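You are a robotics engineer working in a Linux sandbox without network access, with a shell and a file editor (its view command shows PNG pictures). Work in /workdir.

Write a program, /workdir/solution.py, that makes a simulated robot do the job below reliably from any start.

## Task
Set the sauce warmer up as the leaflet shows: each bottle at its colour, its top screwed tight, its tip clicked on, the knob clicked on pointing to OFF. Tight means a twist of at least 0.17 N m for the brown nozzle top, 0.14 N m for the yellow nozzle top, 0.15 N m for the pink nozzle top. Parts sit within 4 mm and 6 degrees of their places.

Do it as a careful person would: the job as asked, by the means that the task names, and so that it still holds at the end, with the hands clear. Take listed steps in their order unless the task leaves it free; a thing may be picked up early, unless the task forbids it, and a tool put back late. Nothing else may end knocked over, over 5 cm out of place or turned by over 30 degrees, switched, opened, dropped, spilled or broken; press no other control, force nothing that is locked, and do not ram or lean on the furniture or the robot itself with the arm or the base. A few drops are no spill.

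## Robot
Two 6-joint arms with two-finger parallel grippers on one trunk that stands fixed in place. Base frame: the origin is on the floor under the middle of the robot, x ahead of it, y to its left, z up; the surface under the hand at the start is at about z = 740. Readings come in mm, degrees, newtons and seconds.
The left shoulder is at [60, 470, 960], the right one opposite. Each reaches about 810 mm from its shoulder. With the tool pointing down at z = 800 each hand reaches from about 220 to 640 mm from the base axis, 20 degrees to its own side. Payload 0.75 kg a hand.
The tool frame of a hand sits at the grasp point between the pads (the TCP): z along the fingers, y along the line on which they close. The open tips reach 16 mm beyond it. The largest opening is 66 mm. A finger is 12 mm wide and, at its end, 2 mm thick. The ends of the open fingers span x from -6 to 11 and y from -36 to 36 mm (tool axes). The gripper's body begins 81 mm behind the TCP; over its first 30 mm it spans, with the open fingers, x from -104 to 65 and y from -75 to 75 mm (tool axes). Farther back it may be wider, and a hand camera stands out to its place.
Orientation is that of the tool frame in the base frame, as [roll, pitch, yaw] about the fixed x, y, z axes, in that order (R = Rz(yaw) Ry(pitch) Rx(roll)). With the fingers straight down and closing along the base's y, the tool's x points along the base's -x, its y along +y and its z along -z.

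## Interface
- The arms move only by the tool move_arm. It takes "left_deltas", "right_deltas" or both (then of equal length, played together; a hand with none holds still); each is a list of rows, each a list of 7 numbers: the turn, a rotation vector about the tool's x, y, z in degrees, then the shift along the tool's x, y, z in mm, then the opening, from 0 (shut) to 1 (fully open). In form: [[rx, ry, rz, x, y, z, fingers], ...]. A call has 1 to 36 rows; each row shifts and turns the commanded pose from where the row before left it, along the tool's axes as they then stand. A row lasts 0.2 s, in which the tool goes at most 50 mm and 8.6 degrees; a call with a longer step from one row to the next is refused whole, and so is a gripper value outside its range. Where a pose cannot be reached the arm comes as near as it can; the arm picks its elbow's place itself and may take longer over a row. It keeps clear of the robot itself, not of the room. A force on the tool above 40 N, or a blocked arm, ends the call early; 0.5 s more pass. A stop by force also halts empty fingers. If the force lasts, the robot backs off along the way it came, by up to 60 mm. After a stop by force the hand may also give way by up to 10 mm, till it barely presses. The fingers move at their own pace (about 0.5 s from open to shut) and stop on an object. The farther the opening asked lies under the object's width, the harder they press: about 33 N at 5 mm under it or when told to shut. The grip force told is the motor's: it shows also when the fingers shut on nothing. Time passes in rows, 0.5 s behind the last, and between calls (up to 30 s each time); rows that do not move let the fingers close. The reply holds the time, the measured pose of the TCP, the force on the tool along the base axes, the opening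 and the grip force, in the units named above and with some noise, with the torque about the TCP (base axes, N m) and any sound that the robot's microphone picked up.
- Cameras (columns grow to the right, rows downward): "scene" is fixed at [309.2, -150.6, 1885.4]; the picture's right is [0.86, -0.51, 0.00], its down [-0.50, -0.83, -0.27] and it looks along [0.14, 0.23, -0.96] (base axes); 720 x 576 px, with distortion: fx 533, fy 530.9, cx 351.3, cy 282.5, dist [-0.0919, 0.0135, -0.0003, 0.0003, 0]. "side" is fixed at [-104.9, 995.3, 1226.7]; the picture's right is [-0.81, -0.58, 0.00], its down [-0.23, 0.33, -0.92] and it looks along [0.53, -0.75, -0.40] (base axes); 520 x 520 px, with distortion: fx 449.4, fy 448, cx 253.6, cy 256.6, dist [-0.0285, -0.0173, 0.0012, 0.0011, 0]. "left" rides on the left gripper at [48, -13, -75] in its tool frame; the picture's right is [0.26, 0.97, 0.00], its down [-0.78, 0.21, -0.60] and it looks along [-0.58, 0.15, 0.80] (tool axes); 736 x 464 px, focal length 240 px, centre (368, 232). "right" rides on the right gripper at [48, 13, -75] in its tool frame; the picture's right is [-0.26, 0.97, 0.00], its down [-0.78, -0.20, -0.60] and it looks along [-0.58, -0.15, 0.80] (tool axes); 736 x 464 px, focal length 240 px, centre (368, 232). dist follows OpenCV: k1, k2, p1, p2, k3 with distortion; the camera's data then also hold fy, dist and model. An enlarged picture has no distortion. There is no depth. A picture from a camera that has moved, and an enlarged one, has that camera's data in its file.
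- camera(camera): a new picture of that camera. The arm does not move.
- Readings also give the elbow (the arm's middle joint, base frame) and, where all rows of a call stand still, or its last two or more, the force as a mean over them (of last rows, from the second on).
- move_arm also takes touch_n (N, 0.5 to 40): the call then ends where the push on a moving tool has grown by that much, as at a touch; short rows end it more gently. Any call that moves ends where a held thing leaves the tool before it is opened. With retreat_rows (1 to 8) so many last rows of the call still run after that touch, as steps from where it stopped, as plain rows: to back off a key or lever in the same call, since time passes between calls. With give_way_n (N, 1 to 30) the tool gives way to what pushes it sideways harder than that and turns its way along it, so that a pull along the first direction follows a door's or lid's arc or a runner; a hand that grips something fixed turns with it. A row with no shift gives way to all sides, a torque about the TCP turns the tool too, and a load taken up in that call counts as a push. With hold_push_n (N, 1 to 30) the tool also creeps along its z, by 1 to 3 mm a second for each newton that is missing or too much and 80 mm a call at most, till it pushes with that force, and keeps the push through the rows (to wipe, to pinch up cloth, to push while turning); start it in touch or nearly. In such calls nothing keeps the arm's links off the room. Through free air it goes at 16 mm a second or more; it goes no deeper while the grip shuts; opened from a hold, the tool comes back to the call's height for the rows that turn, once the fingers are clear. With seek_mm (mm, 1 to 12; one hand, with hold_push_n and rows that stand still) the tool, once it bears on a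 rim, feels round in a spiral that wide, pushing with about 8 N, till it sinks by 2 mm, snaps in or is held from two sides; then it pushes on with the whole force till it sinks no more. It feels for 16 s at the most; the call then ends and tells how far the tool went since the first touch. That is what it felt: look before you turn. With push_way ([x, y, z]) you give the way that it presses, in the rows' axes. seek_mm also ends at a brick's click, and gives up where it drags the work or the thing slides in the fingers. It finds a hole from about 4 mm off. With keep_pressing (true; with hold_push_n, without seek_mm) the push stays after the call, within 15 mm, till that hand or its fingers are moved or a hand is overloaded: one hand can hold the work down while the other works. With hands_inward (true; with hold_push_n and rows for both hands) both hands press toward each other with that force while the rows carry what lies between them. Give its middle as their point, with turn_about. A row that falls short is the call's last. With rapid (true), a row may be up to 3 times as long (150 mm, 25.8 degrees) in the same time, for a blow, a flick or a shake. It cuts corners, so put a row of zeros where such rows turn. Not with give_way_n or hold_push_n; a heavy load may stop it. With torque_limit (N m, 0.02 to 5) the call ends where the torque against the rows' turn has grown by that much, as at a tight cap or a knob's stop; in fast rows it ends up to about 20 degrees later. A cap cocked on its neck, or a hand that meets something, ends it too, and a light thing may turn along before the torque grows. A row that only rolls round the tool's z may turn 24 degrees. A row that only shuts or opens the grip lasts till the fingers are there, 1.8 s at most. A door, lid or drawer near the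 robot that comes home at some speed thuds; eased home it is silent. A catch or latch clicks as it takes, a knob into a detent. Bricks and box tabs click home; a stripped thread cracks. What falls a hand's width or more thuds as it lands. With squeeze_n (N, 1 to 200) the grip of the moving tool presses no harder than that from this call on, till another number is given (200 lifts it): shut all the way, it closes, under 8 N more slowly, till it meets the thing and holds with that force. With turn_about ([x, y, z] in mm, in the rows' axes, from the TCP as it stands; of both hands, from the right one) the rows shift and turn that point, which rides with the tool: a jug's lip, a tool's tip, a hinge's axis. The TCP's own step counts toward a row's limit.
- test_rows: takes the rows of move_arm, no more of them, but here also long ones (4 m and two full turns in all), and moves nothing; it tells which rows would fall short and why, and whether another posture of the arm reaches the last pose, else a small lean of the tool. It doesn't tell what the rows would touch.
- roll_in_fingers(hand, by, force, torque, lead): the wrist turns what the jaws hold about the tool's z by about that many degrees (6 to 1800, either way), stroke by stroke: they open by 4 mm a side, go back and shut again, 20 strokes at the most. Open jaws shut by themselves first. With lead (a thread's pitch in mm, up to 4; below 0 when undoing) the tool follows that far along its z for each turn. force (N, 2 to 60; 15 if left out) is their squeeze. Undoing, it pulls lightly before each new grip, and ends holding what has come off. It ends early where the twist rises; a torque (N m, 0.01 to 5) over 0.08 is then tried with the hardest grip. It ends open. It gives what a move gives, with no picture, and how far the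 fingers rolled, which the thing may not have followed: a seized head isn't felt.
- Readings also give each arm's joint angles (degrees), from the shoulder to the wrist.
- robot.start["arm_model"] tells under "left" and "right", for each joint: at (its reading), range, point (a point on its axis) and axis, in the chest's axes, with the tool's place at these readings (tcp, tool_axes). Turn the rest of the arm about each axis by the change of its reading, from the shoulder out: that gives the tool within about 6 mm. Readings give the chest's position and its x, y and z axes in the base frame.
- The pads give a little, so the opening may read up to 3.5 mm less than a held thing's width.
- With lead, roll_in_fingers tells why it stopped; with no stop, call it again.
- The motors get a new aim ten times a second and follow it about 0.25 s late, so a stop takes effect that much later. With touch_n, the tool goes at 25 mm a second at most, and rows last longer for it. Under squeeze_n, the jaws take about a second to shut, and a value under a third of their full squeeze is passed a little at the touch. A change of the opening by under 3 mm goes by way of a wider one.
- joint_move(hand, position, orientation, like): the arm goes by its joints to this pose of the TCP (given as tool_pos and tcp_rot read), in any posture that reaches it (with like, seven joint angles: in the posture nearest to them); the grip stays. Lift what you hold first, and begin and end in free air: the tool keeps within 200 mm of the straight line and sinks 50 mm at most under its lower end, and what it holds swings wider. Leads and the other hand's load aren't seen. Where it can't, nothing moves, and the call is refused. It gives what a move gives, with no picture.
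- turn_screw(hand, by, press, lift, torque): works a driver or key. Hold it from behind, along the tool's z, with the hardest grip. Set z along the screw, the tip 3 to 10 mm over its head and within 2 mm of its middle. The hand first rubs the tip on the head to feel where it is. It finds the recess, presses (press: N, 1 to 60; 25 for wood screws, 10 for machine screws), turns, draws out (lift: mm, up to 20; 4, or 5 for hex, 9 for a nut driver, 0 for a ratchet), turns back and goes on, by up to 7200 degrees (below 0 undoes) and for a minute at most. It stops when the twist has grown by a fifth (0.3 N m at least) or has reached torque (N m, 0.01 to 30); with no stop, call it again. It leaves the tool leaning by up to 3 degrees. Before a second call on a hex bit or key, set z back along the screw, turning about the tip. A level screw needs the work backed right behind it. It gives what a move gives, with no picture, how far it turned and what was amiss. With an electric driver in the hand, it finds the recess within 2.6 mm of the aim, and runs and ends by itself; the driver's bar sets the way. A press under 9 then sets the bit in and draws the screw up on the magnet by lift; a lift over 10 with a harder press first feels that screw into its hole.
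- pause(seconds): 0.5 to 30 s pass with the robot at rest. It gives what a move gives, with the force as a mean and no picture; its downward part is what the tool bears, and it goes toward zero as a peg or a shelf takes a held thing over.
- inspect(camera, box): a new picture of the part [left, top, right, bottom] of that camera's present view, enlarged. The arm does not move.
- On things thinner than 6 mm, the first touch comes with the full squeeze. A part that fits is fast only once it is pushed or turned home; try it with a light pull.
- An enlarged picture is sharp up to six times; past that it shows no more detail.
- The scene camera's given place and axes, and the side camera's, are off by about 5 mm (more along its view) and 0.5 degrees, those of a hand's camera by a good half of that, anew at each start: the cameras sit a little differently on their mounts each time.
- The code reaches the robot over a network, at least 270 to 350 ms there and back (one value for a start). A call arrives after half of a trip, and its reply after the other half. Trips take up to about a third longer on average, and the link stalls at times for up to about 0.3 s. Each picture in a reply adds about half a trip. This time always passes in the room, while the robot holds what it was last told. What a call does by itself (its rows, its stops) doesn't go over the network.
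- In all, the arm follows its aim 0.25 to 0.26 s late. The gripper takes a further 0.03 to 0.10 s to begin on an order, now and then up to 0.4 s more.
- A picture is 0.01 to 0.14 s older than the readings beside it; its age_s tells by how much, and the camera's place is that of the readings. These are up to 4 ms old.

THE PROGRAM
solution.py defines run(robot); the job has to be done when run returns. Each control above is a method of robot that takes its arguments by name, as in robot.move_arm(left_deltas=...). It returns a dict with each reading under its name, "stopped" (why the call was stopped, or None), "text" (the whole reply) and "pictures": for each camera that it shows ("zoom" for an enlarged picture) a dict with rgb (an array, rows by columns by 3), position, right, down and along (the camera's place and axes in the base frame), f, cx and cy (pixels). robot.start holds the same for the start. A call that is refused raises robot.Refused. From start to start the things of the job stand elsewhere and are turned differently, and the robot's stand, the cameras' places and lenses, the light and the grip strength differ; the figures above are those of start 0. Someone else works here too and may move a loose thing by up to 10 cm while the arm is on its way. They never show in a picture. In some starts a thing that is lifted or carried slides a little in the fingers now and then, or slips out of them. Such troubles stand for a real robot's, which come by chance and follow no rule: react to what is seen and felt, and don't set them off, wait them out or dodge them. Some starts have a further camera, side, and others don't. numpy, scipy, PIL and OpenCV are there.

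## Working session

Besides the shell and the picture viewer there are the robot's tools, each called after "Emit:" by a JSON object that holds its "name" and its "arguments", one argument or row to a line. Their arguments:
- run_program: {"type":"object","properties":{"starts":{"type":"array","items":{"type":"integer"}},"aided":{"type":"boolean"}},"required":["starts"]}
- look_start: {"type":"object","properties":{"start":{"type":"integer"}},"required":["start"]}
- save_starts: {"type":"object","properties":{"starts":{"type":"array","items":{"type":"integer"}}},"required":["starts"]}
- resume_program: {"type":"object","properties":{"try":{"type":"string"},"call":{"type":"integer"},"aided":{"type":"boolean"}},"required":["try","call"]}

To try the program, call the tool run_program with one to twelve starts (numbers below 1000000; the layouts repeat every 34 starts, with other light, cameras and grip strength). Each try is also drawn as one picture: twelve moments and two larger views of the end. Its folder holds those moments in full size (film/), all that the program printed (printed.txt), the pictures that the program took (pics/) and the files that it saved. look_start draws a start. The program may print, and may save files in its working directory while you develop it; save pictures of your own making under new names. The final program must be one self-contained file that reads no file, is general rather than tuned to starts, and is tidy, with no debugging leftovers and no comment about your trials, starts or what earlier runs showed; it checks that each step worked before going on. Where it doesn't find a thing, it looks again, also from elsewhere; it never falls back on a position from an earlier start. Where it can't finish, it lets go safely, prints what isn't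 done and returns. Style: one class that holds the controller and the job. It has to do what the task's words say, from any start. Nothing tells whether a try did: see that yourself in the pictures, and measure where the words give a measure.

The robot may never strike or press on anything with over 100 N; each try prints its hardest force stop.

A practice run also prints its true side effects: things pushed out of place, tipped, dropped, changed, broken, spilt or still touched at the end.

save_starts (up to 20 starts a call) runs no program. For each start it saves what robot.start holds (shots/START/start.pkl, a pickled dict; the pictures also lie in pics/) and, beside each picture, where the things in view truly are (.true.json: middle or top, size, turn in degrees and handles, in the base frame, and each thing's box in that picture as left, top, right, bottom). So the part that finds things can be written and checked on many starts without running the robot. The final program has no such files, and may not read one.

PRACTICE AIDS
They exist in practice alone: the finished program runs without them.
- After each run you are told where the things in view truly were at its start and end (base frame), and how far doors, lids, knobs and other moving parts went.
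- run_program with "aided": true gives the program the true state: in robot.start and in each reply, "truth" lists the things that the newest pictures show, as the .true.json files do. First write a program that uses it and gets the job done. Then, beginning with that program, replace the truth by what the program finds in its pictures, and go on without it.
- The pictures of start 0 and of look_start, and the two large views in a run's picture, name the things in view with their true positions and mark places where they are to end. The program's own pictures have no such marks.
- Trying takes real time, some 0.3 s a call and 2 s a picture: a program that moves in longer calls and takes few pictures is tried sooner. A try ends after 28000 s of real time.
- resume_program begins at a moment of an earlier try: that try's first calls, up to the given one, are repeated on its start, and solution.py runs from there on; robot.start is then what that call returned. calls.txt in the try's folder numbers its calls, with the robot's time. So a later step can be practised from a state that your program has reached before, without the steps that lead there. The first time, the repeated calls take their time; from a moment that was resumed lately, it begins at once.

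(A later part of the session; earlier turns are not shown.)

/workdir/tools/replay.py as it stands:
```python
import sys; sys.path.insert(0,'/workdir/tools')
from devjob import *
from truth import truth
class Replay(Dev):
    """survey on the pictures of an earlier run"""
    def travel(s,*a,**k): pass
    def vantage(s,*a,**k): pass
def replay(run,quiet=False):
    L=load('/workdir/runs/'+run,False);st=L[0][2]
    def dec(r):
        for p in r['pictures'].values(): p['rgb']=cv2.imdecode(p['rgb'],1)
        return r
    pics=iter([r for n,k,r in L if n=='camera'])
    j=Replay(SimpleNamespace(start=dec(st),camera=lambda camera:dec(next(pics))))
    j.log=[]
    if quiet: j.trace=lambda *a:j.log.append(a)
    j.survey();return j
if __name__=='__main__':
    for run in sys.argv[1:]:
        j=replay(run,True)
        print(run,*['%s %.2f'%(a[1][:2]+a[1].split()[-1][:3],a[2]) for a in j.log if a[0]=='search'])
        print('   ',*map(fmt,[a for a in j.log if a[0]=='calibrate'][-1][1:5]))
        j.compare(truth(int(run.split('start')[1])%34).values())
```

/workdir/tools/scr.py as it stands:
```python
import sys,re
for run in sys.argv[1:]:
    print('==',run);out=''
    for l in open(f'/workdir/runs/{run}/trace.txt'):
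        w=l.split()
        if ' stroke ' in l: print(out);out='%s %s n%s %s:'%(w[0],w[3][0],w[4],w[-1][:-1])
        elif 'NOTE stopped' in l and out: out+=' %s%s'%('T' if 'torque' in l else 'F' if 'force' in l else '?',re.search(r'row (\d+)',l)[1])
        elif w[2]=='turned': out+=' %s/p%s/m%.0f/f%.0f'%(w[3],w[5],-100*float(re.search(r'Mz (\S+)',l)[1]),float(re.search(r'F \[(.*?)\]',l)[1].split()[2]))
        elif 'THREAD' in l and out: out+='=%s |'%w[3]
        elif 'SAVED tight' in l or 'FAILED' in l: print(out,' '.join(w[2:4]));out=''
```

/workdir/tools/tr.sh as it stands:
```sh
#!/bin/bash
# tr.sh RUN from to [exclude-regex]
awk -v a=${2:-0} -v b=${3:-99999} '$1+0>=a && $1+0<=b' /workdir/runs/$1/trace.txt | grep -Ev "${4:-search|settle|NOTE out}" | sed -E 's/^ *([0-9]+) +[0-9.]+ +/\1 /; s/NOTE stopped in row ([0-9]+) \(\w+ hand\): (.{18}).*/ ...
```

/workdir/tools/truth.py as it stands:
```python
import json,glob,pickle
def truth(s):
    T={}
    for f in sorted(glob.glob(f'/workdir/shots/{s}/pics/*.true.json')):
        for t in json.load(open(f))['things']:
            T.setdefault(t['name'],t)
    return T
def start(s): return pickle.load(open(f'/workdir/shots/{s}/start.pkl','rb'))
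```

```bash
cd /workdir
tools/tr.sh 024_start12 38 125 | sed -E 's/ F \[.*//' | cut -c1-150 | head -50; echo; tools/tr.sh 024_start5 39 128 'settle|NOTE out' | sed -E 's/ F \[.*//' | cut -c1-150
```

```text
38 fingers left 0.89 [-1.1 1.1 -4.9]
38 first left [0.51 0.65 0.44 0.75 0.40 0.93 0.36 0.71]
38 calibrate 2 11.20 [-1.1 0.3 -0.0 3.8 -2.1 1.5] [1.0 -0.2 -0.6 -1.2 -2.5 -0.5] [-1.1 1.1 -4.8] [0.92 0.99 0.35] [0.00 0.00 0.00]
38 calibrate 40 110.60 [-0.9 0.3 -0.0 3.7 -2.0 4.0] [0.2 0.1 -0.5 0.5 -2.6 0.7] [-1.3 1.1 -4.7] [1.04 0.87 0.38] [2.9 0.7 1.0]
38 calibrate 74 80.40 [-1.0 0.3 -0.1 3.7 -1.9 4.1] [-0.0 0.2 -0.4 0.8 -2.6 0.6] [-1.3 1.1 -4.7] [1.01 0.91 0.43] [2.3 1.1 1.0]
38 labels [3.0 0.0 0.3 1.5 0.0 0.1 2.0 0.0 0.1] {'brown': -1, 'yellow': 1, 'pink': 0}
38 SAVED survey
40 measure housing 0.46 0.61 <460.2 215.0 740.4 y84.9 t0.0> [0.22 0.07 0.40] 
40 plan pan 4.97 left True <2.0 -45.8 82.7 y180.0 t0.0> <451.5 183.4 760.4 y-95.1 t0.0>
42 measure pan 0.71 0.68 <539.7 516.7 738.4 y86.7 t0.7> [-0.4 -0.6 -1.6] 
48 shut 2.70 33.00 [-0.5 0.0 -1.9]
50 held pan 0.60 0.42 [-0.06 -0.33 1.46] [0.72 -0.46 0.02] 2.70
52 held pan 0.59 0.43 [0.18 0.13 -0.73] [0.74 -0.23 0.01] 2.70
53 measure housing 0.88 0.07 <463.4 214.7 740.4 y84.8 t0.5> [3.2 -0.3 0.0] 
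58 held pan 0.64 0.44 [-0.51 -0.14 -1.49] [-1.1 -3.0 0.1] 2.70
58 sunk -14.7 off [ 1.1 -4.5] <405.8 184.6 911.4 y85.1 t1.7>
60 held pan 0.58 0.44 [-0.34 0.02 1.00] [1.6 -0.4 0.1] 2.70
60 sunk -14.1 off [ 0.3 -7.3] <406.4 183.2 912.0 y85.2 t1.9>
62 held pan 0.59 0.44 [-0.14 -0.08 0.01] [-0.27 0.04 0.06] 2.70
62 sunk -15.1 off [ 0.  -9.4] <405.7 181.6 912.2 y84.9 t2.1>
64 held pan 0.58 0.45 [-0.10 -0.18 -0.14] [0.49 0.42 -0.01] 2.70
64 sunk -14.9 off [  1.2 -13.1] <406.9 178.0 912.3 y84.7 t2.6>
66 held pan 0.71 0.45 [0.32 -0.02 -1.17] [0.64 0.95 -0.18] 2.70
66 sunk -14.2 off [  3.2 -11.4] <409.0 178.6 911.7 y84.8 t3.0>
70 held pan 0.71 0.45 [-0.04 -0.22 -0.08] [-0.05 0.06 -0.18] 2.70
71 measure housing 0.79 0.08 <459.9 215.0 740.4 y84.9 t0.2> [-0.27 0.03 0.01] 
79 held pan 0.70 0.46 [-0.14 0.05 -0.59] [-2.2 -1.8 -0.2] 2.70
79 sunk -14.2 off [ 0.7 -3.1] <404.2 185.2 909.9 y84.8 t3.7>
81 held pan 0.76 0.48 [0.04 -0.14 0.17] [1.9 -0.0 -0.1] 2.70
81 sunk -14.0 off [ 1.2 -4.4] <406.1 184.4 910.7 y84.7 t4.0>
83 held pan 0.72 0.48 [0.06 0.11 -0.04] [-0.24 0.34 -0.09] 2.70
83 sunk -14.4 off [ 4.1 -6.7] <408.0 181.7 910.5 y85.1 t4.3>
85 held pan 0.78 0.48 [-0.18 0.02 -0.52] [-0.69 0.29 0.08] 2.70
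85 sunk -14.5 off [ 4.6 -4.6] <407.7 184.6 909.5 y84.0 t4.4>
87 held pan 0.67 0.49 [-0.99 -0.18 0.04] [0.3 -4.4 0.0] 2.70
87 sunk -18.0 off [  8.1 -14.4] <412.0 180.2 904.3 y84.8 t4.6>
91 held pan 0.69 0.49 [-0.29 -0.13 0.12] [0.68 -0.52 -0.01] 2.70
92 measure housing 0.97 0.07 <461.6 214.8 740.4 y84.9 t0.3> [1.45 -0.13 0.02] 
98 held pan 0.66 0.46 [0.63 0.29 -1.20] [-4.6 -1.2 -0.0] 3.00
98 sunk -15.0 off [ 4.5 -4. ] <405.9 183.5 907.3 y84.9 t9.0>
100 held pan 0.71 0.48 [-0.19 -0.62 0.74] [4.5 -0.9 0.1] 2.70
100 sunk -13.6 off [-1.8 -4.3] <404.8 184.7 910.3 y84.5 t8.4>
102 held pan 0.75 0.48 [0.40 -0.03 -0.14] [-0.55 0.61 0.05] 2.70
102 sunk -14.6 off [ 4.1 -9. ] <409.0 179.1 909.3 y85.3 t8.3>
104 held pan 0.73 0.48 [0.16 -0.00 -0.44] [-0.53 -0.28 -0.05] 2.70
104 sunk -14.0 off [ 0.9 -5.8] <406.2 182.5 909.0 y84.4 t8.5>
106 held pan 0.70 0.48 [0.41 0.14 0.18] [-0.17 0.51 0.15] 2.70
106 sunk -15.9 off [  5.6 -10.9] <409.3 177.4 908.7 y84.9 t8.1>
110 held pan 0.73 0.48 [-0.09 -0.14 -0.14] [1.24 0.08 0.09] 2.70
111 measure housing 0.96 0.07 <461.8 214.8 740.4 y84.9 t0.3> [1.6 -0.1 0.0] 

40 measure housing 0.83 0.60 <433.4 103.1 740.4 y-97.2 t0.1> [0.08 -0.12 0.45] 
40 plan pan 4.62 left True <-2.0 -45.8 82.7 y-0.0 t0.0> <443.4 134.3 760.5 y82.8 t0.0>
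42 measure pan 0.74 0.55 <589.6 458.6 741.3 y135.3 t0.1> [-0.78 0.74 1.30] 
45 shut 2.60 32.90 [0.83 -0.49 -0.41]
47 held pan 0.66 0.34 [0.0 0.1 2.9] [0.94 0.50 -0.05] 2.60
48 STOP 8 the held thing lef
48 FAILED travel:257 < place:142 < assemble:247 < work:279 the left arm was stopped in row 8 (left hand): the held thing left the tool; the commanded 
48 SAVED failed48
50 held pan 0.17 0.30 [0.01 0.40 0.73] [-1.9 -0.0 0.1] 0.00
50 LOST pan <559.3 454.8 893.6 y134.7 t2.1>
54 measure housing 0.83 0.60 <433.4 103.2 740.6 y-97.1 t0.2> [-0.05 0.09 0.17] 
82 search pan 0.53 <585.0 463.3 740.0 y135.8 t0.0>
82 plan pan 4.41 left True <-2.0 -45.8 82.7 y-0.0 t0.0> <443.5 134.4 760.6 y82.9 t0.0>
84 measure pan 0.72 0.55 <585.1 463.7 741.5 y136.0 t0.1> [0.07 0.35 1.49] 
89 shut 2.60 32.80 [-0.47 0.01 -0.58]
91 held pan 0.57 0.34 [0.00 0.26 -0.58] [-2.3 -0.1 -0.1] 2.60
93 held pan 0.68 0.34 [-0.00 -0.04 0.39] [0.15 -0.16 0.05] 2.60
94 measure housing 0.00 0.00 <433.4 103.2 740.6 y-97.1 t0.2> [0.00 0.00 0.00] 
99 held pan 0.67 0.34 [0.00 0.01 -0.06] [-0.09 -0.17 0.03] 2.60
99 sunk 8.7 off [-1.9  2.6] <488.3 128.3 894.6 y82.6 t3.4>
100 home [-0.   1.2 -0.4] <488.5 128.2 842.3 y82.7 t1.9>
106 measure pan 0.78 0.55 <443.0 135.8 761.1 y-97.0 t0.9> [-0.45 1.40 0.49] 
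106 seated pan [0.04 1.23 0.49] 1.59 0.10
106 SAVED pan
106 plan plate 0.68 left True <35.5 -2.0 20.7 y90.0 t0.0> <444.2 135.3 835.6 y83.0 t0.0>
108 measure plate 0.82 0.81 <400.3 449.7 741.6 y94.2 t0.3> [-0.9 0.2 1.6] 
113 shut 15.70 33.00 [0.65 0.07 0.79]
115 held plate 0.81 0.45 [0.07 -0.03 -0.35] [-0.46 0.35 -0.03] 15.70
117 held plate 0.77 0.45 [0.05 -0.03 -0.01] [0.01 0.02 0.04] 15.70
118 measure pan 0.00 0.00 <444.2 135.3 761.1 y-97.0 t0.0> [-0.00 0.00 0.00] 
121 held plate 0.74 0.45 [-0.01 -0.05 -0.01] [0.37 -0.40 0.07] 15.70
121 sunk 6.5 off [-2.1  0.8] <449.6 171.0 857.9 y172.9 t0.7>
122 home [-1.8  0.8  0.2] <450.0 171.0 857.0 y173.0 t1.1>
128 measure plate 0.84 0.84 <442.6 136.7 835.6 y-97.1 t0.2> [-1.6 1.3 -0.0] 
128 seated plate [-1.6 1.3 -0.0] 0.38 -0.09
128 SAVED plate
128 plan brown bottle 4.94 right False <-1.8 -1.8 115.6 y-135.0 t20.0> <276.0 140.0 740.0 y30.0 t0.0>
```

```bash
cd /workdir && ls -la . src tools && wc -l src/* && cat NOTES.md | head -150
```

```text
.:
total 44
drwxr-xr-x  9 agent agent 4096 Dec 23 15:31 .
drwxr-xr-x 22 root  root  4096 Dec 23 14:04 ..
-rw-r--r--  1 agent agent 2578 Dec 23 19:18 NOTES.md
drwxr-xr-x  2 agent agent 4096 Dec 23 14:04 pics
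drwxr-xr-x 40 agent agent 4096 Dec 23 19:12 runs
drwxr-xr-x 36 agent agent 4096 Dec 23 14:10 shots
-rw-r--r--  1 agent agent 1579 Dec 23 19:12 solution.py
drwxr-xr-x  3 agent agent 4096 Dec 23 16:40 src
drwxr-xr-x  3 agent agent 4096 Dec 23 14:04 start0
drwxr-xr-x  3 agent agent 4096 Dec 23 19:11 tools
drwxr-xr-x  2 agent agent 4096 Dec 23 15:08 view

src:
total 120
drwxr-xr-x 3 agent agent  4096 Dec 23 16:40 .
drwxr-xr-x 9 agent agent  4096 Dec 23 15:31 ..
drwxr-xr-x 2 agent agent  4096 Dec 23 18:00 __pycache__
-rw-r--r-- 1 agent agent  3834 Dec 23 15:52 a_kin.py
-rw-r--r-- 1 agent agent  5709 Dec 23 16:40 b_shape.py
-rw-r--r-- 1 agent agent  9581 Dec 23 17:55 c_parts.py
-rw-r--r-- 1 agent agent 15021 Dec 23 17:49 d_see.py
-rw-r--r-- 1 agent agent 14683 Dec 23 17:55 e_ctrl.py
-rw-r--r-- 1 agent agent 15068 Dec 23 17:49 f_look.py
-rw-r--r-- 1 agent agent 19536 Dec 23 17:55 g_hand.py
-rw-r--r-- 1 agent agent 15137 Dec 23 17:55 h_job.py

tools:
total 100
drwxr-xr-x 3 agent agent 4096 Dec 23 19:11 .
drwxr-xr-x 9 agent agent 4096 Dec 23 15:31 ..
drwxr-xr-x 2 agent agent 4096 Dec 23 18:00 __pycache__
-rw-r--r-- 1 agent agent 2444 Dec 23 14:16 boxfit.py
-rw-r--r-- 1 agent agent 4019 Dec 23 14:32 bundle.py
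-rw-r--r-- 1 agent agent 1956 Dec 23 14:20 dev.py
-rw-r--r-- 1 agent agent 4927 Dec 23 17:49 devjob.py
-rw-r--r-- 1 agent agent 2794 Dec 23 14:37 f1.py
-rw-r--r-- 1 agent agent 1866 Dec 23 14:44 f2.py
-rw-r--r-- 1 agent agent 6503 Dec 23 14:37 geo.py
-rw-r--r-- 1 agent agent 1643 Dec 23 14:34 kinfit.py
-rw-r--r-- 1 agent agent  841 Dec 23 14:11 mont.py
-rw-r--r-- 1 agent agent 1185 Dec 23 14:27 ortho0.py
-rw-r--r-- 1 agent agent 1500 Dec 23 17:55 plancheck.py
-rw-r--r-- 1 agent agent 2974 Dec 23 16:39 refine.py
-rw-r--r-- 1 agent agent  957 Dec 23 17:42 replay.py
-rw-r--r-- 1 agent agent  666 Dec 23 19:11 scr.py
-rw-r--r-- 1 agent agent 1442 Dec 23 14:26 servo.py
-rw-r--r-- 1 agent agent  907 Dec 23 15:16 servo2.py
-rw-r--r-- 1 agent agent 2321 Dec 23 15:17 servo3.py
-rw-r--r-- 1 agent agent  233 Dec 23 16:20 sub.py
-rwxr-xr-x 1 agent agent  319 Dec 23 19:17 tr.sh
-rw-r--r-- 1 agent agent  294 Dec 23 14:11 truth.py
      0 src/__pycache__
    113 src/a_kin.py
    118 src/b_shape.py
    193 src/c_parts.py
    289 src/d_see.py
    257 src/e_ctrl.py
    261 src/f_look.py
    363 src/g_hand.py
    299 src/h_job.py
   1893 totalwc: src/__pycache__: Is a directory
```

```bash
cd /workdir && cat src/a_kin.py src/b_shape.py src/c_parts.py
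```

```text
import functools
import itertools
import math
from types import SimpleNamespace

import cv2
import numpy as np
from scipy.optimize import least_squares
from scipy.spatial import ConvexHull
from scipy.spatial.transform import Rotation

# ----------------------------------------------------------------------------------------------
# Poses (4 x 4, mm) and the arm's kinematics (joint angles in radians, the left arm unmirrored)
# ----------------------------------------------------------------------------------------------
HANDS = ("left", "right")
SHOULDER = {"left": np.array([60.0, 470.0, 960.0]), "right": np.array([60.0, -470.0, 960.0])}
UPPER_ARM, UPPER_BEND, FOREARM, HAND_LENGTH = 305.85, math.radians(11.23), 300.0, 199.8
JOINT_LOW = np.radians([-170, -100, 6, -170, -100, -170])
JOINT_HIGH = np.radians([170, 69, 172, 170, 123, 170])
FULL_OPENING = 66.0
UP = np.array([0.0, 0.0, 1.0])
DEG = math.pi / 180


def unit(v):
    return v / np.maximum(np.linalg.norm(v, axis=-1, keepdims=True), 1e-12)


def wrap(angle, period=2 * math.pi):
    return (angle + period / 2) % period - period / 2


def rot(vector):
    return cv2.Rodrigues(np.asarray(vector, float))[0]


def rotvec(matrix):
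    return Rotation.from_matrix(matrix).as_rotvec()


def rot_y(angle):
    c, s = math.cos(angle), math.sin(angle)
    return np.array([[c, 0, s], [0, 1, 0], [-s, 0, c]])


def rot_z(angle):
    c, s = math.cos(angle), math.sin(angle)
    return np.array([[c, -s, 0], [s, c, 0], [0, 0, 1]])


def pose(position=(0, 0, 0), rotation=None):
    T = np.eye(4)
    T[:3, 3] = position
    if rotation is not None:
        T[:3, :3] = rotation
    return T


def inv(T):
    return pose(-T[:3, :3].T @ T[:3, 3], T[:3, :3].T)


def apply(T, points):
    return np.asarray(points, float) @ T[:3, :3].T + T[:3, 3]


def shifted(T, by):
    return pose(T[:3, 3] + by, T[:3, :3])


def yaw_of(T):
    return math.atan2(T[1, 0], T[0, 0])


def forward(hand, q, with_axes=False):
    """Tool pose for joint angles; with_axes also gives each joint's axis and a point on it."""
    waist = rot_z(q[0])
    elbow = SHOULDER[hand] + UPPER_ARM * (waist @ rot_y(q[1] + UPPER_BEND))[:, 2]
    fore = waist @ rot_y(q[1] + q[2]) @ rot_z(q[3])
    wrist = elbow + FOREARM * fore[:, 2]
    tool = fore @ rot_y(q[4]) @ rot_z(q[5])
    T = pose(wrist + HAND_LENGTH * tool[:, 2], tool)
    if not with_axes:
        return T
    axes = np.array([UP, waist[:, 1], waist[:, 1], fore[:, 2], fore[:, 1], tool[:, 2]])
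    return T, axes, np.array([SHOULDER[hand], SHOULDER[hand], elbow, wrist, wrist, wrist])


def jacobian(hand, q):
    T, axes, points = forward(hand, q, True)
    return np.vstack([np.cross(axes, T[:3, 3] - points).T, axes.T])


def inverse(hand, T):
    """Joint angles (elbow up, wrist bent down) for a tool pose, or None when out of reach."""
    wrist = T[:3, 3] - HAND_LENGTH * T[:3, 2] - SHOULDER[hand]
    cosine = (wrist @ wrist - UPPER_ARM ** 2 - FOREARM ** 2) / (2 * UPPER_ARM * FOREARM)
    if abs(cosine) > 1:
        return None
    bend = math.acos(cosine)
    lean = math.atan2(math.hypot(wrist[0], wrist[1]), wrist[2])
    lean -= math.atan2(FOREARM * math.sin(bend), UPPER_ARM + FOREARM * cosine)
    q = [math.atan2(wrist[1], wrist[0]), lean - UPPER_BEND, bend + UPPER_BEND]
    R = (rot_z(q[0]) @ rot_y(q[1] + q[2])).T @ T[:3, :3]
    return np.array(q + [math.atan2(R[1, 2], R[0, 2]), math.acos(np.clip(R[2, 2], -1, 1)),
                         math.atan2(R[2, 1], -R[2, 0])])


def tool_down(heading, tilt=0.0, towards=None):
    """Tool axes with the fingers down and the camera looking along `heading`; with `tilt` the
    fingers point out by that much in the direction `towards`."""
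    towards = heading if towards is None else towards
    return rot_z(towards) @ rot_y(-tilt) @ rot_z(heading - towards) @ rot_y(math.pi)
from a_kin import *  #DEV


# ----------------------------------------------------------------------------------------------
# Shapes. An edge sample is a row: point, tangent and the normals of the two faces that meet there.
# ----------------------------------------------------------------------------------------------
def circle(radius, count, x=0.0, y=0.0):
    """Points and tangents round a circle, anticlockwise."""
    a = (np.arange(count) + 0.5) * 2 * math.pi / count
    return np.c_[x + radius * np.cos(a), y + radius * np.sin(a), -np.sin(a), np.cos(a)]


def rectangle(length, width, counts, x=0.0, y=0.0, corner=2.0):
    """Points and tangents along the straight sides of a rectangle, anticlockwise."""
    sides = []
    for k, (along, across) in enumerate([(length, width), (width, length)] * 2):
        s = (np.arange(counts[k % 2]) + 0.5) / counts[k % 2] - 0.5
        t = rot_z(k * math.pi / 2)[:2, 0]
        points = np.outer(s * (along - 2 * corner), t) + np.array([t[1], -t[0]]) * across / 2
        sides.append(np.c_[points + [x, y], np.tile(t, (len(s), 1))])
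    return np.vstack(sides)


def level(outline, z):
    return np.c_[outline[:, :2], np.full(len(outline), float(z))]


def rim(outline, z, above=90.0, below=0.0):
    """A level edge; above and below are the elevations of its faces' normals (180: a hole)."""
    out = np.c_[outline[:, 3], -outline[:, 2], np.zeros(len(outline))]
    normals = [out * math.cos(a * DEG) + UP * math.sin(a * DEG) for a in (above, below)]
    return np.hstack([level(outline, z), level(outline[:, 2:], 0)] + normals)


def line(start, end, count, normal, other):
    start, end = np.array(start, float), np.array(end, float)
    points = start + np.outer((np.arange(count) + 0.5) / count, end - start)
    return np.c_[points, np.tile(np.r_[unit(end - start), normal, other], (count, 1))]


def posts(length, width, low, high, count, x=0.0):
    """The four upright edges of a box."""
    return np.vstack([line([x + i * length / 2, j * width / 2, low],
                           [x + i * length / 2, j * width / 2, high], count, [i, 0, 0], [0, j, 0])
                      for i in (-1, 1) for j in (-1, 1)])


def moved_edges(T, edges):
    turned = (edges.reshape(-1, 3) @ T[:3, :3].T).reshape(-1, 12)
    turned[:, :3] += T[:3, 3]
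    return turned


def grid(*values):
    return np.array(list(itertools.product(*values)), float)


def shape(edges, solids, profile=()):
    """A shape from its edge samples and the corner points of its convex pieces."""
    corners = np.vstack(solids)
    planes = [np.unique(ConvexHull(s).equations.round(5), axis=0) for s in solids]
    middle = (corners.min(0) + corners.max(0)) / 2
    return SimpleNamespace(edges=np.vstack(edges), planes=planes, solids=solids, corners=corners,
                           profile=np.array(profile, float), middle=middle,
                           height=corners[:, 2].max(),
                           radius=np.linalg.norm(corners[:, :2], axis=1).max(),
                           bound=np.linalg.norm(corners - middle, axis=1).max())


def turned(profile, pieces, counts, edges=(), solids=()):
    """A shape turned from (radius, height) pairs; pieces are the profile's convex stretches."""
    steps = np.diff(profile, axis=0)
    slopes = np.r_[-90, np.degrees(np.arctan2(-steps[:, 0], steps[:, 1])), 90]
    rims = [rim(circle(r, n), z, slopes[k + 1], slopes[k])
            for k, ((r, z), n) in enumerate(zip(profile, counts)) if n]
    hulls = [np.vstack([level(circle(r, 16), z) for r, z in profile[a:b + 1]]) for a, b in pieces]
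    return shape(rims + list(edges), hulls + list(solids), profile)


def outline_from(body, eye):
    """Edge samples as seen from eye, those of a turned shape's flanks included: points, tangents,
    outward directions, which of them show (a rounded edge only in outline) and which are outline."""
    E = body.edges
    to_eye = unit(eye - E[:, :3])
    first, second = (np.sum(E[:, k:k + 3] * to_eye, axis=1) > 0 for k in (6, 9))
    alike = np.sum(E[:, 6:9] * E[:, 9:], axis=1)
    shows = np.where((alike > 0.7) & (alike < 0.9999), first ^ second, first | second)
    parts = [(E[:, :3], E[:, 3:6], E[:, 6:9] + E[:, 9:], shows, first ^ second)]
    for (r0, z0), (r1, z1) in zip(body.profile, body.profile[1:]):
        count = int(min(16, (z1 - z0) // 1.6))
        if not count:
            continue
        cosine = (r0 + (eye[2] - z0) * (r1 - r0) / (z1 - z0)) / (math.hypot(*eye[:2]) + 1e-9)
        for side in (-1, 1):
            a = math.atan2(eye[1], eye[0]) + side * math.acos(np.clip(cosine, -1, 1))
            out = rot_z(a)[:, 0]
            L = line(out * r0 + UP * z0, out * r1 + UP * z1, count, out, out)
            seen = np.full(count, abs(cosine) < 0.9)
            parts.append((L[:, :3], L[:, 3:6], L[:, 6:9], seen, seen))
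    return [np.concatenate(column) for column in zip(*parts)]


def hidden(body, points, eye, margin):
    """Which points the body, grown by margin, hides from the eye (all in the body's frame)."""
    result = np.zeros(len(points), bool)
    for planes in body.planes:
        at_point = points @ planes[:, :3].T + planes[:, 3] - margin
        at_eye = planes[:, :3] @ eye + planes[:, 3] - margin
        crossing = at_point / (at_point - at_eye + 1e-9)
        enter = np.where(at_point > 0, np.where(at_eye > 0, 2.0, crossing), 0.0).max(1)
        leave = np.where((at_point <= 0) & (at_eye > 0), crossing, 1.0).min(1)
        result |= enter < leave
    return result


def distance(body, points):
    """About how far points (in the body's frame) lie outside the body."""
    return np.min([(points @ p[:, :3].T + p[:, 3]).max(1) for p in body.planes], axis=0)
from b_shape import *  #DEV


# ----------------------------------------------------------------------------------------------
# The parts, each in its own frame with the origin under its middle. The housing's x runs toward
# the knob and its y toward OFF; the knob's y is its pointer.
# ----------------------------------------------------------------------------------------------
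TABLE = 740.0
COLOURS = ("brown", "yellow", "pink")
TIGHT = {"brown": 0.17, "yellow": 0.14, "pink": 0.15}
WELL = np.array([-32.3, 5.9, 20.0])
SHAFT = np.array([119.1, 6.0, 87.0])
HOLE_PITCH = 71.0
NO_POINTS = np.zeros((0, 3))


def described(body, core=NO_POINTS, ring=NO_POINTS, period=None):
    """Adds points that show the part's colour (core), points beside it that don't (ring), and
    the turn after which it looks the same again (None: it is round)."""
    body.core, body.ring, body.period = core, ring, period
    return body


def housing_shape():
    x, y, _ = WELL
    edges = [rim(rectangle(311.6, 131.4, (36, 18)), 83.7),
             rim(rectangle(226.2, 95.2, (28, 14), x, y), 83.7, below=180),
             rim(rectangle(311.6, 131.4, (16, 8)), 20, above=0),
             rim(circle(7.1, 16, *SHAFT[:2]), 87), posts(311.6, 131.4, 20, 83.7, 7)]
    edges += [rim(rectangle(69, 14.4, (5, 2), -35 + 71.4 * k, -53), 83.7, below=90)
              for k in (-1, 0, 1)]
    walls = [grid((-156, 156), (-66, y - 48), (0, 83.7)), grid((-156, 156), (y + 48, 66), (0, 83.7)),
             grid((-156, x - 113), (-66, 66), (0, 83.7)), grid((x + 113, 156), (-66, 66), (0, 83.7))]
    core = np.vstack([grid((92, 120, 147), (-52, -38, 52), (83.7,)),
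                      grid((-130, -80, -30, 20), (60,), (83.7,))])
    return described(shape(edges, walls), core, period=2 * math.pi)


def pan_shape():
    edges = [rim(rectangle(222.8, 92.8, (30, 12), corner=10), 83),
             rim(rectangle(223.5, 93, (12, 5), corner=10), 0, above=0, below=-90),
             rim(rectangle(220.4, 89.8, (16, 6), corner=10), 1.2, above=180, below=90)]
    walls = [grid((-111.4, 111.4), (45 * s, 46.4 * s), (0, 83)) for s in (-1, 1)]
    walls += [grid((110 * s, 111.4 * s), (-46.4, 46.4), (0, 83)) for s in (-1, 1)]
    return described(shape(edges, walls + [grid((-111, 111), (-46, 46), (0, 1.2))]), period=math.pi)


def plate_shape():
    edges = [rim(rectangle(232, 98, (24, 10)), 12.2)]
    edges += [rim(circle(27.1, 24, k * HOLE_PITCH), 12.2, below=180) for k in (-1, 0, 1)]
    solids = [grid((-116, 116), (-49, 49), (8.5, 12.2))]
    for x in (-113.3, 113.3):
        edges += [rim(rectangle(4.6, 31.4, (1, 6), x, corner=1), 32), posts(4.6, 31.4, 12, 32, 3, x)]
        solids.append(grid((x - 2.3, x + 2.3), (-15.7, 15.7), (12, 32)))
    core = grid((-104, -36, 36, 104), (-36, 36), (12.2,))
    ring = np.vstack([grid((-71, 0, 71), (0,), (12.2,)), grid((-60, 60), (-68, 68), (12.2,))])
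    return described(shape(edges, solids), core, ring, math.pi)


def leaflet_shape():
    sheet = pose([0, -96, 4.5], rot([60.1 * DEG, 0, 0]))
    edges = [rim(rectangle(421, 300, (30, 20), 0, 150), 0, below=90),
             rim(rectangle(159, 65, (24, 12), 101, 43), 0, below=90)]
    solid = np.vstack([apply(sheet, grid((-210, 210), (0, 300), (0,))),
                       grid((-210, 210), (-96, 96), (0,))])
    core = apply(sheet, grid((150, 176), (18, 68), (0.5,)))
    return described(shape([moved_edges(sheet, e) for e in edges], [solid]), core,
                     period=2 * math.pi)


def bottle_shape():
    body = turned([(24.5, 0), (26, 1.8), (26, 123.6), (16, 134.3), (16, 148.6)],
                  [(0, 3), (3, 4)], [0, 24, 64, 0, 40], [rim(circle(15, 40), 148.6, below=180)])
    return described(body, grid((0,), (-17, 0, 17), (25, 70, 112)), grid((0,), (-35, 35), (40, 110)))


def top_shape():
    body = turned([(19.9, 0), (20, 16), (8.9, 16), (4.4, 32), (3.4, 32), (3.4, 42)],
                  [(0, 1), (2, 3), (4, 5)], [32, 48, 16, 0, 0, 12])
    return described(body, level(circle(13, 8), 12), grid((-8, 8), (-27, 27), (8,)))


def tip_shape():
    body = turned([(6.9, 0), (6.9, 14), (5.1, 18.8)], [(0, 2)], [24, 16, 24])
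    return described(body, level(circle(2.5, 4), 11), grid((-3, 3), (-13, 13), (10,)))


def knob_shape():
    body = turned([(16.9, 0), (16.9, 9), (15.5, 12)], [(0, 2)], [32, 32, 24],
                  [rim(rectangle(9.8, 28.6, (4, 12)), 25), posts(9.8, 28.6, 12, 25, 3),
                   rim(rectangle(2.8, 10.7, (2, 8), 0, 7.6, 0), 25.5, below=90)],
                  [grid((-4.9, 4.9), (-14.3, 14.3), (12, 25))])
    return described(body, level(circle(11, 8), 8), level(circle(26, 8), 8), 2 * math.pi)


SHAPES = {"housing": housing_shape(), "leaflet": leaflet_shape(), "pan": pan_shape(),
          "plate": plate_shape(), "bottle": bottle_shape(), "top": top_shape(),
          "tip": tip_shape(), "knob": knob_shape()}


# For each kind: what it sits in, where, and how deep it goes in before it rests.
SEATS = {"pan": ("housing", WELL, 63.7), "plate": ("pan", (0, 0, 74.5), 8.5),
         "bottle": ("plate", (0, 0, -71), 83.2), "top": ("{} bottle", (0, 0, 141.4), 7.2),
         "tip": ("{} top", (0, 0, 32.7), 9.3), "knob": ("housing", SHAFT, 8.4)}
THREAD_TURN, THREAD_DEPTH = 720 * DEG, 6.0


def kind_of(name):
    return name.split()[-1]


def shape_of(name):
    return SHAPES[kind_of(name)]


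def holder_of(name):
    return SEATS[kind_of(name)][0].format(name.split()[0])


def gripped_with(name):
    """The part, and what the fingers may come close to when they hold it in its place."""
    return (name, holder_of(name)) if kind_of(name) in ("plate", "top") else (name,)


def colour_of(name):
    return {"housing": "red", "leaflet": "red", "plate": "black", "knob": "black",
            "pan": None}.get(name, name.split()[0])


# ----------------------------------------------------------------------------------------------
# The hand, in the tool's frame
# ----------------------------------------------------------------------------------------------
MOUNT = {"left": pose([48, -12.7, -75], rot(np.radians([-31.146, -23.976, 72.432]))),
         "right": pose([48, 12.7, -75], rot(np.radians([-25.673, -33.356, 100.788])))}
PADS = np.array([2.0, 0.0, 13.0])


def fingers_shape(opening):
    edges, solids = [], []
    for s in (-1, 1):
        def at(x, out, z):
            return [x, s * (opening / 2 + out), z]
        inward = [0, -s, 0]
        edges += [line(at(-2.2, 0.6, 16.7), at(8.6, 0.6, 16.7), 10, inward, [0, 0, 1]),
                  line(at(-2.2, 0.6, 16.7), at(-20.4, 5.6, -34.8), 16, inward, [-1, 0, 0]),
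                  line(at(8.6, 0.6, 16.7), at(15.4, 7.3, -34.8), 8, inward, [1, 0, 0]),
                  line(at(7.7, 2.8, 16.7), at(18.2, 25.1, -34.8), 16, [1, 0, 0], [0, s, 0])]
        solids.append(np.array([at(-2.2, 0.6, 16.7), at(8.6, 0.6, 16.7), at(7.7, 2.8, 16.7),
                                at(-28, 10, -60), at(18.5, 11, -60), at(23, 35, -60),
                                at(-25, 33, -60)]))
    return shape(edges, solids)


def hand_balls(opening):
    """Balls (x, y, z, radius) that cover the fingers, the gripper's body and its two cameras."""
    balls = [[x, s * (opening / 2 + out), z, radius] for s in (-1, 1)
             for xs, out, z, radius in (((-1, 3, 7), 1.5, 14, 2), ((-3, 2, 7), 4, 6, 3.5),
                                        ((-5, 1, 7), 7, -4, 5.5), ((-9, 0, 8), 11, -18, 8),
                                        ((-13, -2, 9), 15, -34, 10), ((-19, -4, 11), 20, -52, 13),
                                        ((-14, 10), 20, -72, 15))
             for x in xs]
    return np.vstack([balls, grid((-18, 4, 26), (-61, -40, -20, 0, 20, 40, 61), (-95,), (16,)),
                      grid((54,), (-13, 13), (-82,), (15,)),
                      grid((-50, -82), (-10, 10), (-116,), (24,)),
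                      grid((0,), (0,), (-135, -170, -200), (38,))])


def grips_at(x, y, floor, width, opening, tilts, spins, heading=0.0, cost=0.0):
    """Grips that pinch a part at (x, y) with the fingertips down to `floor`, one for each tilt.
    Each may also be taken turned about the part's axis, by any of `spins` equal steps."""
    grips = []
    for tilt in tilts:
        R = tool_down(heading * DEG, tilt * DEG)
        lowest = min(R[2] @ (-2.2, 0, 16.7), R[2] @ (8.6, 0, 16.7))
        at = np.r_[(x, y) - R[:2] @ PADS, floor - lowest]
        angles = np.arange(spins) * 2 * math.pi / spins
        grips.append(SimpleNamespace(poses=[pose(rotation=rot_z(a)) @ pose(at, R) for a in angles],
                                     spins=angles, width=width, opening=opening,
                                     cost=cost + abs(tilt) / 10))
    return grips


BOTH_WAYS = (0, 8, -8, 16, -16, 24, -24, 32)
GRIPS = {"housing": sum((grips_at(x, -53.7, 62, 24, 46, BOTH_WAYS, 1, heading, abs(x - 10) / 15)
                         for x in (10, -20) for heading in (0, 180)), []),
         "pan": sum((grips_at(0, y, 66, 1.4, 30, BOTH_WAYS, 2) for y in (-45.8, 45.8)), []),
         "plate": sum((grips_at(0, 38 * s, 4, 21.8, 42, BOTH_WAYS, 2)
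                       + grips_at(35.5 * s, 0, 4, 17.5, 38, BOTH_WAYS, 2, 90) for s in (-1, 1)), []),
         "bottle": grips_at(0, 0, 97, 51.8, 66, (0, 6, 12, 20, 30, 40, 50, 60, 70, 80), 24),
         "top": grips_at(0, 0, 5, 39.8, 56, (0, 4, 8, 12, 16, 22, 30, 38), 24),
         "tip": grips_at(0, 0, 5, 13.8, 30, (0, 5, 10, 16, 22, 27, 32, 38), 24),
         "knob": (grips_at(0, 0, 14, 9.6, 28, BOTH_WAYS, 2, 90)
                  + grips_at(0, 0, 2.5, 33.8, 50, (0, 8, 16, 24, 32, 38), 24, cost=3))}
```

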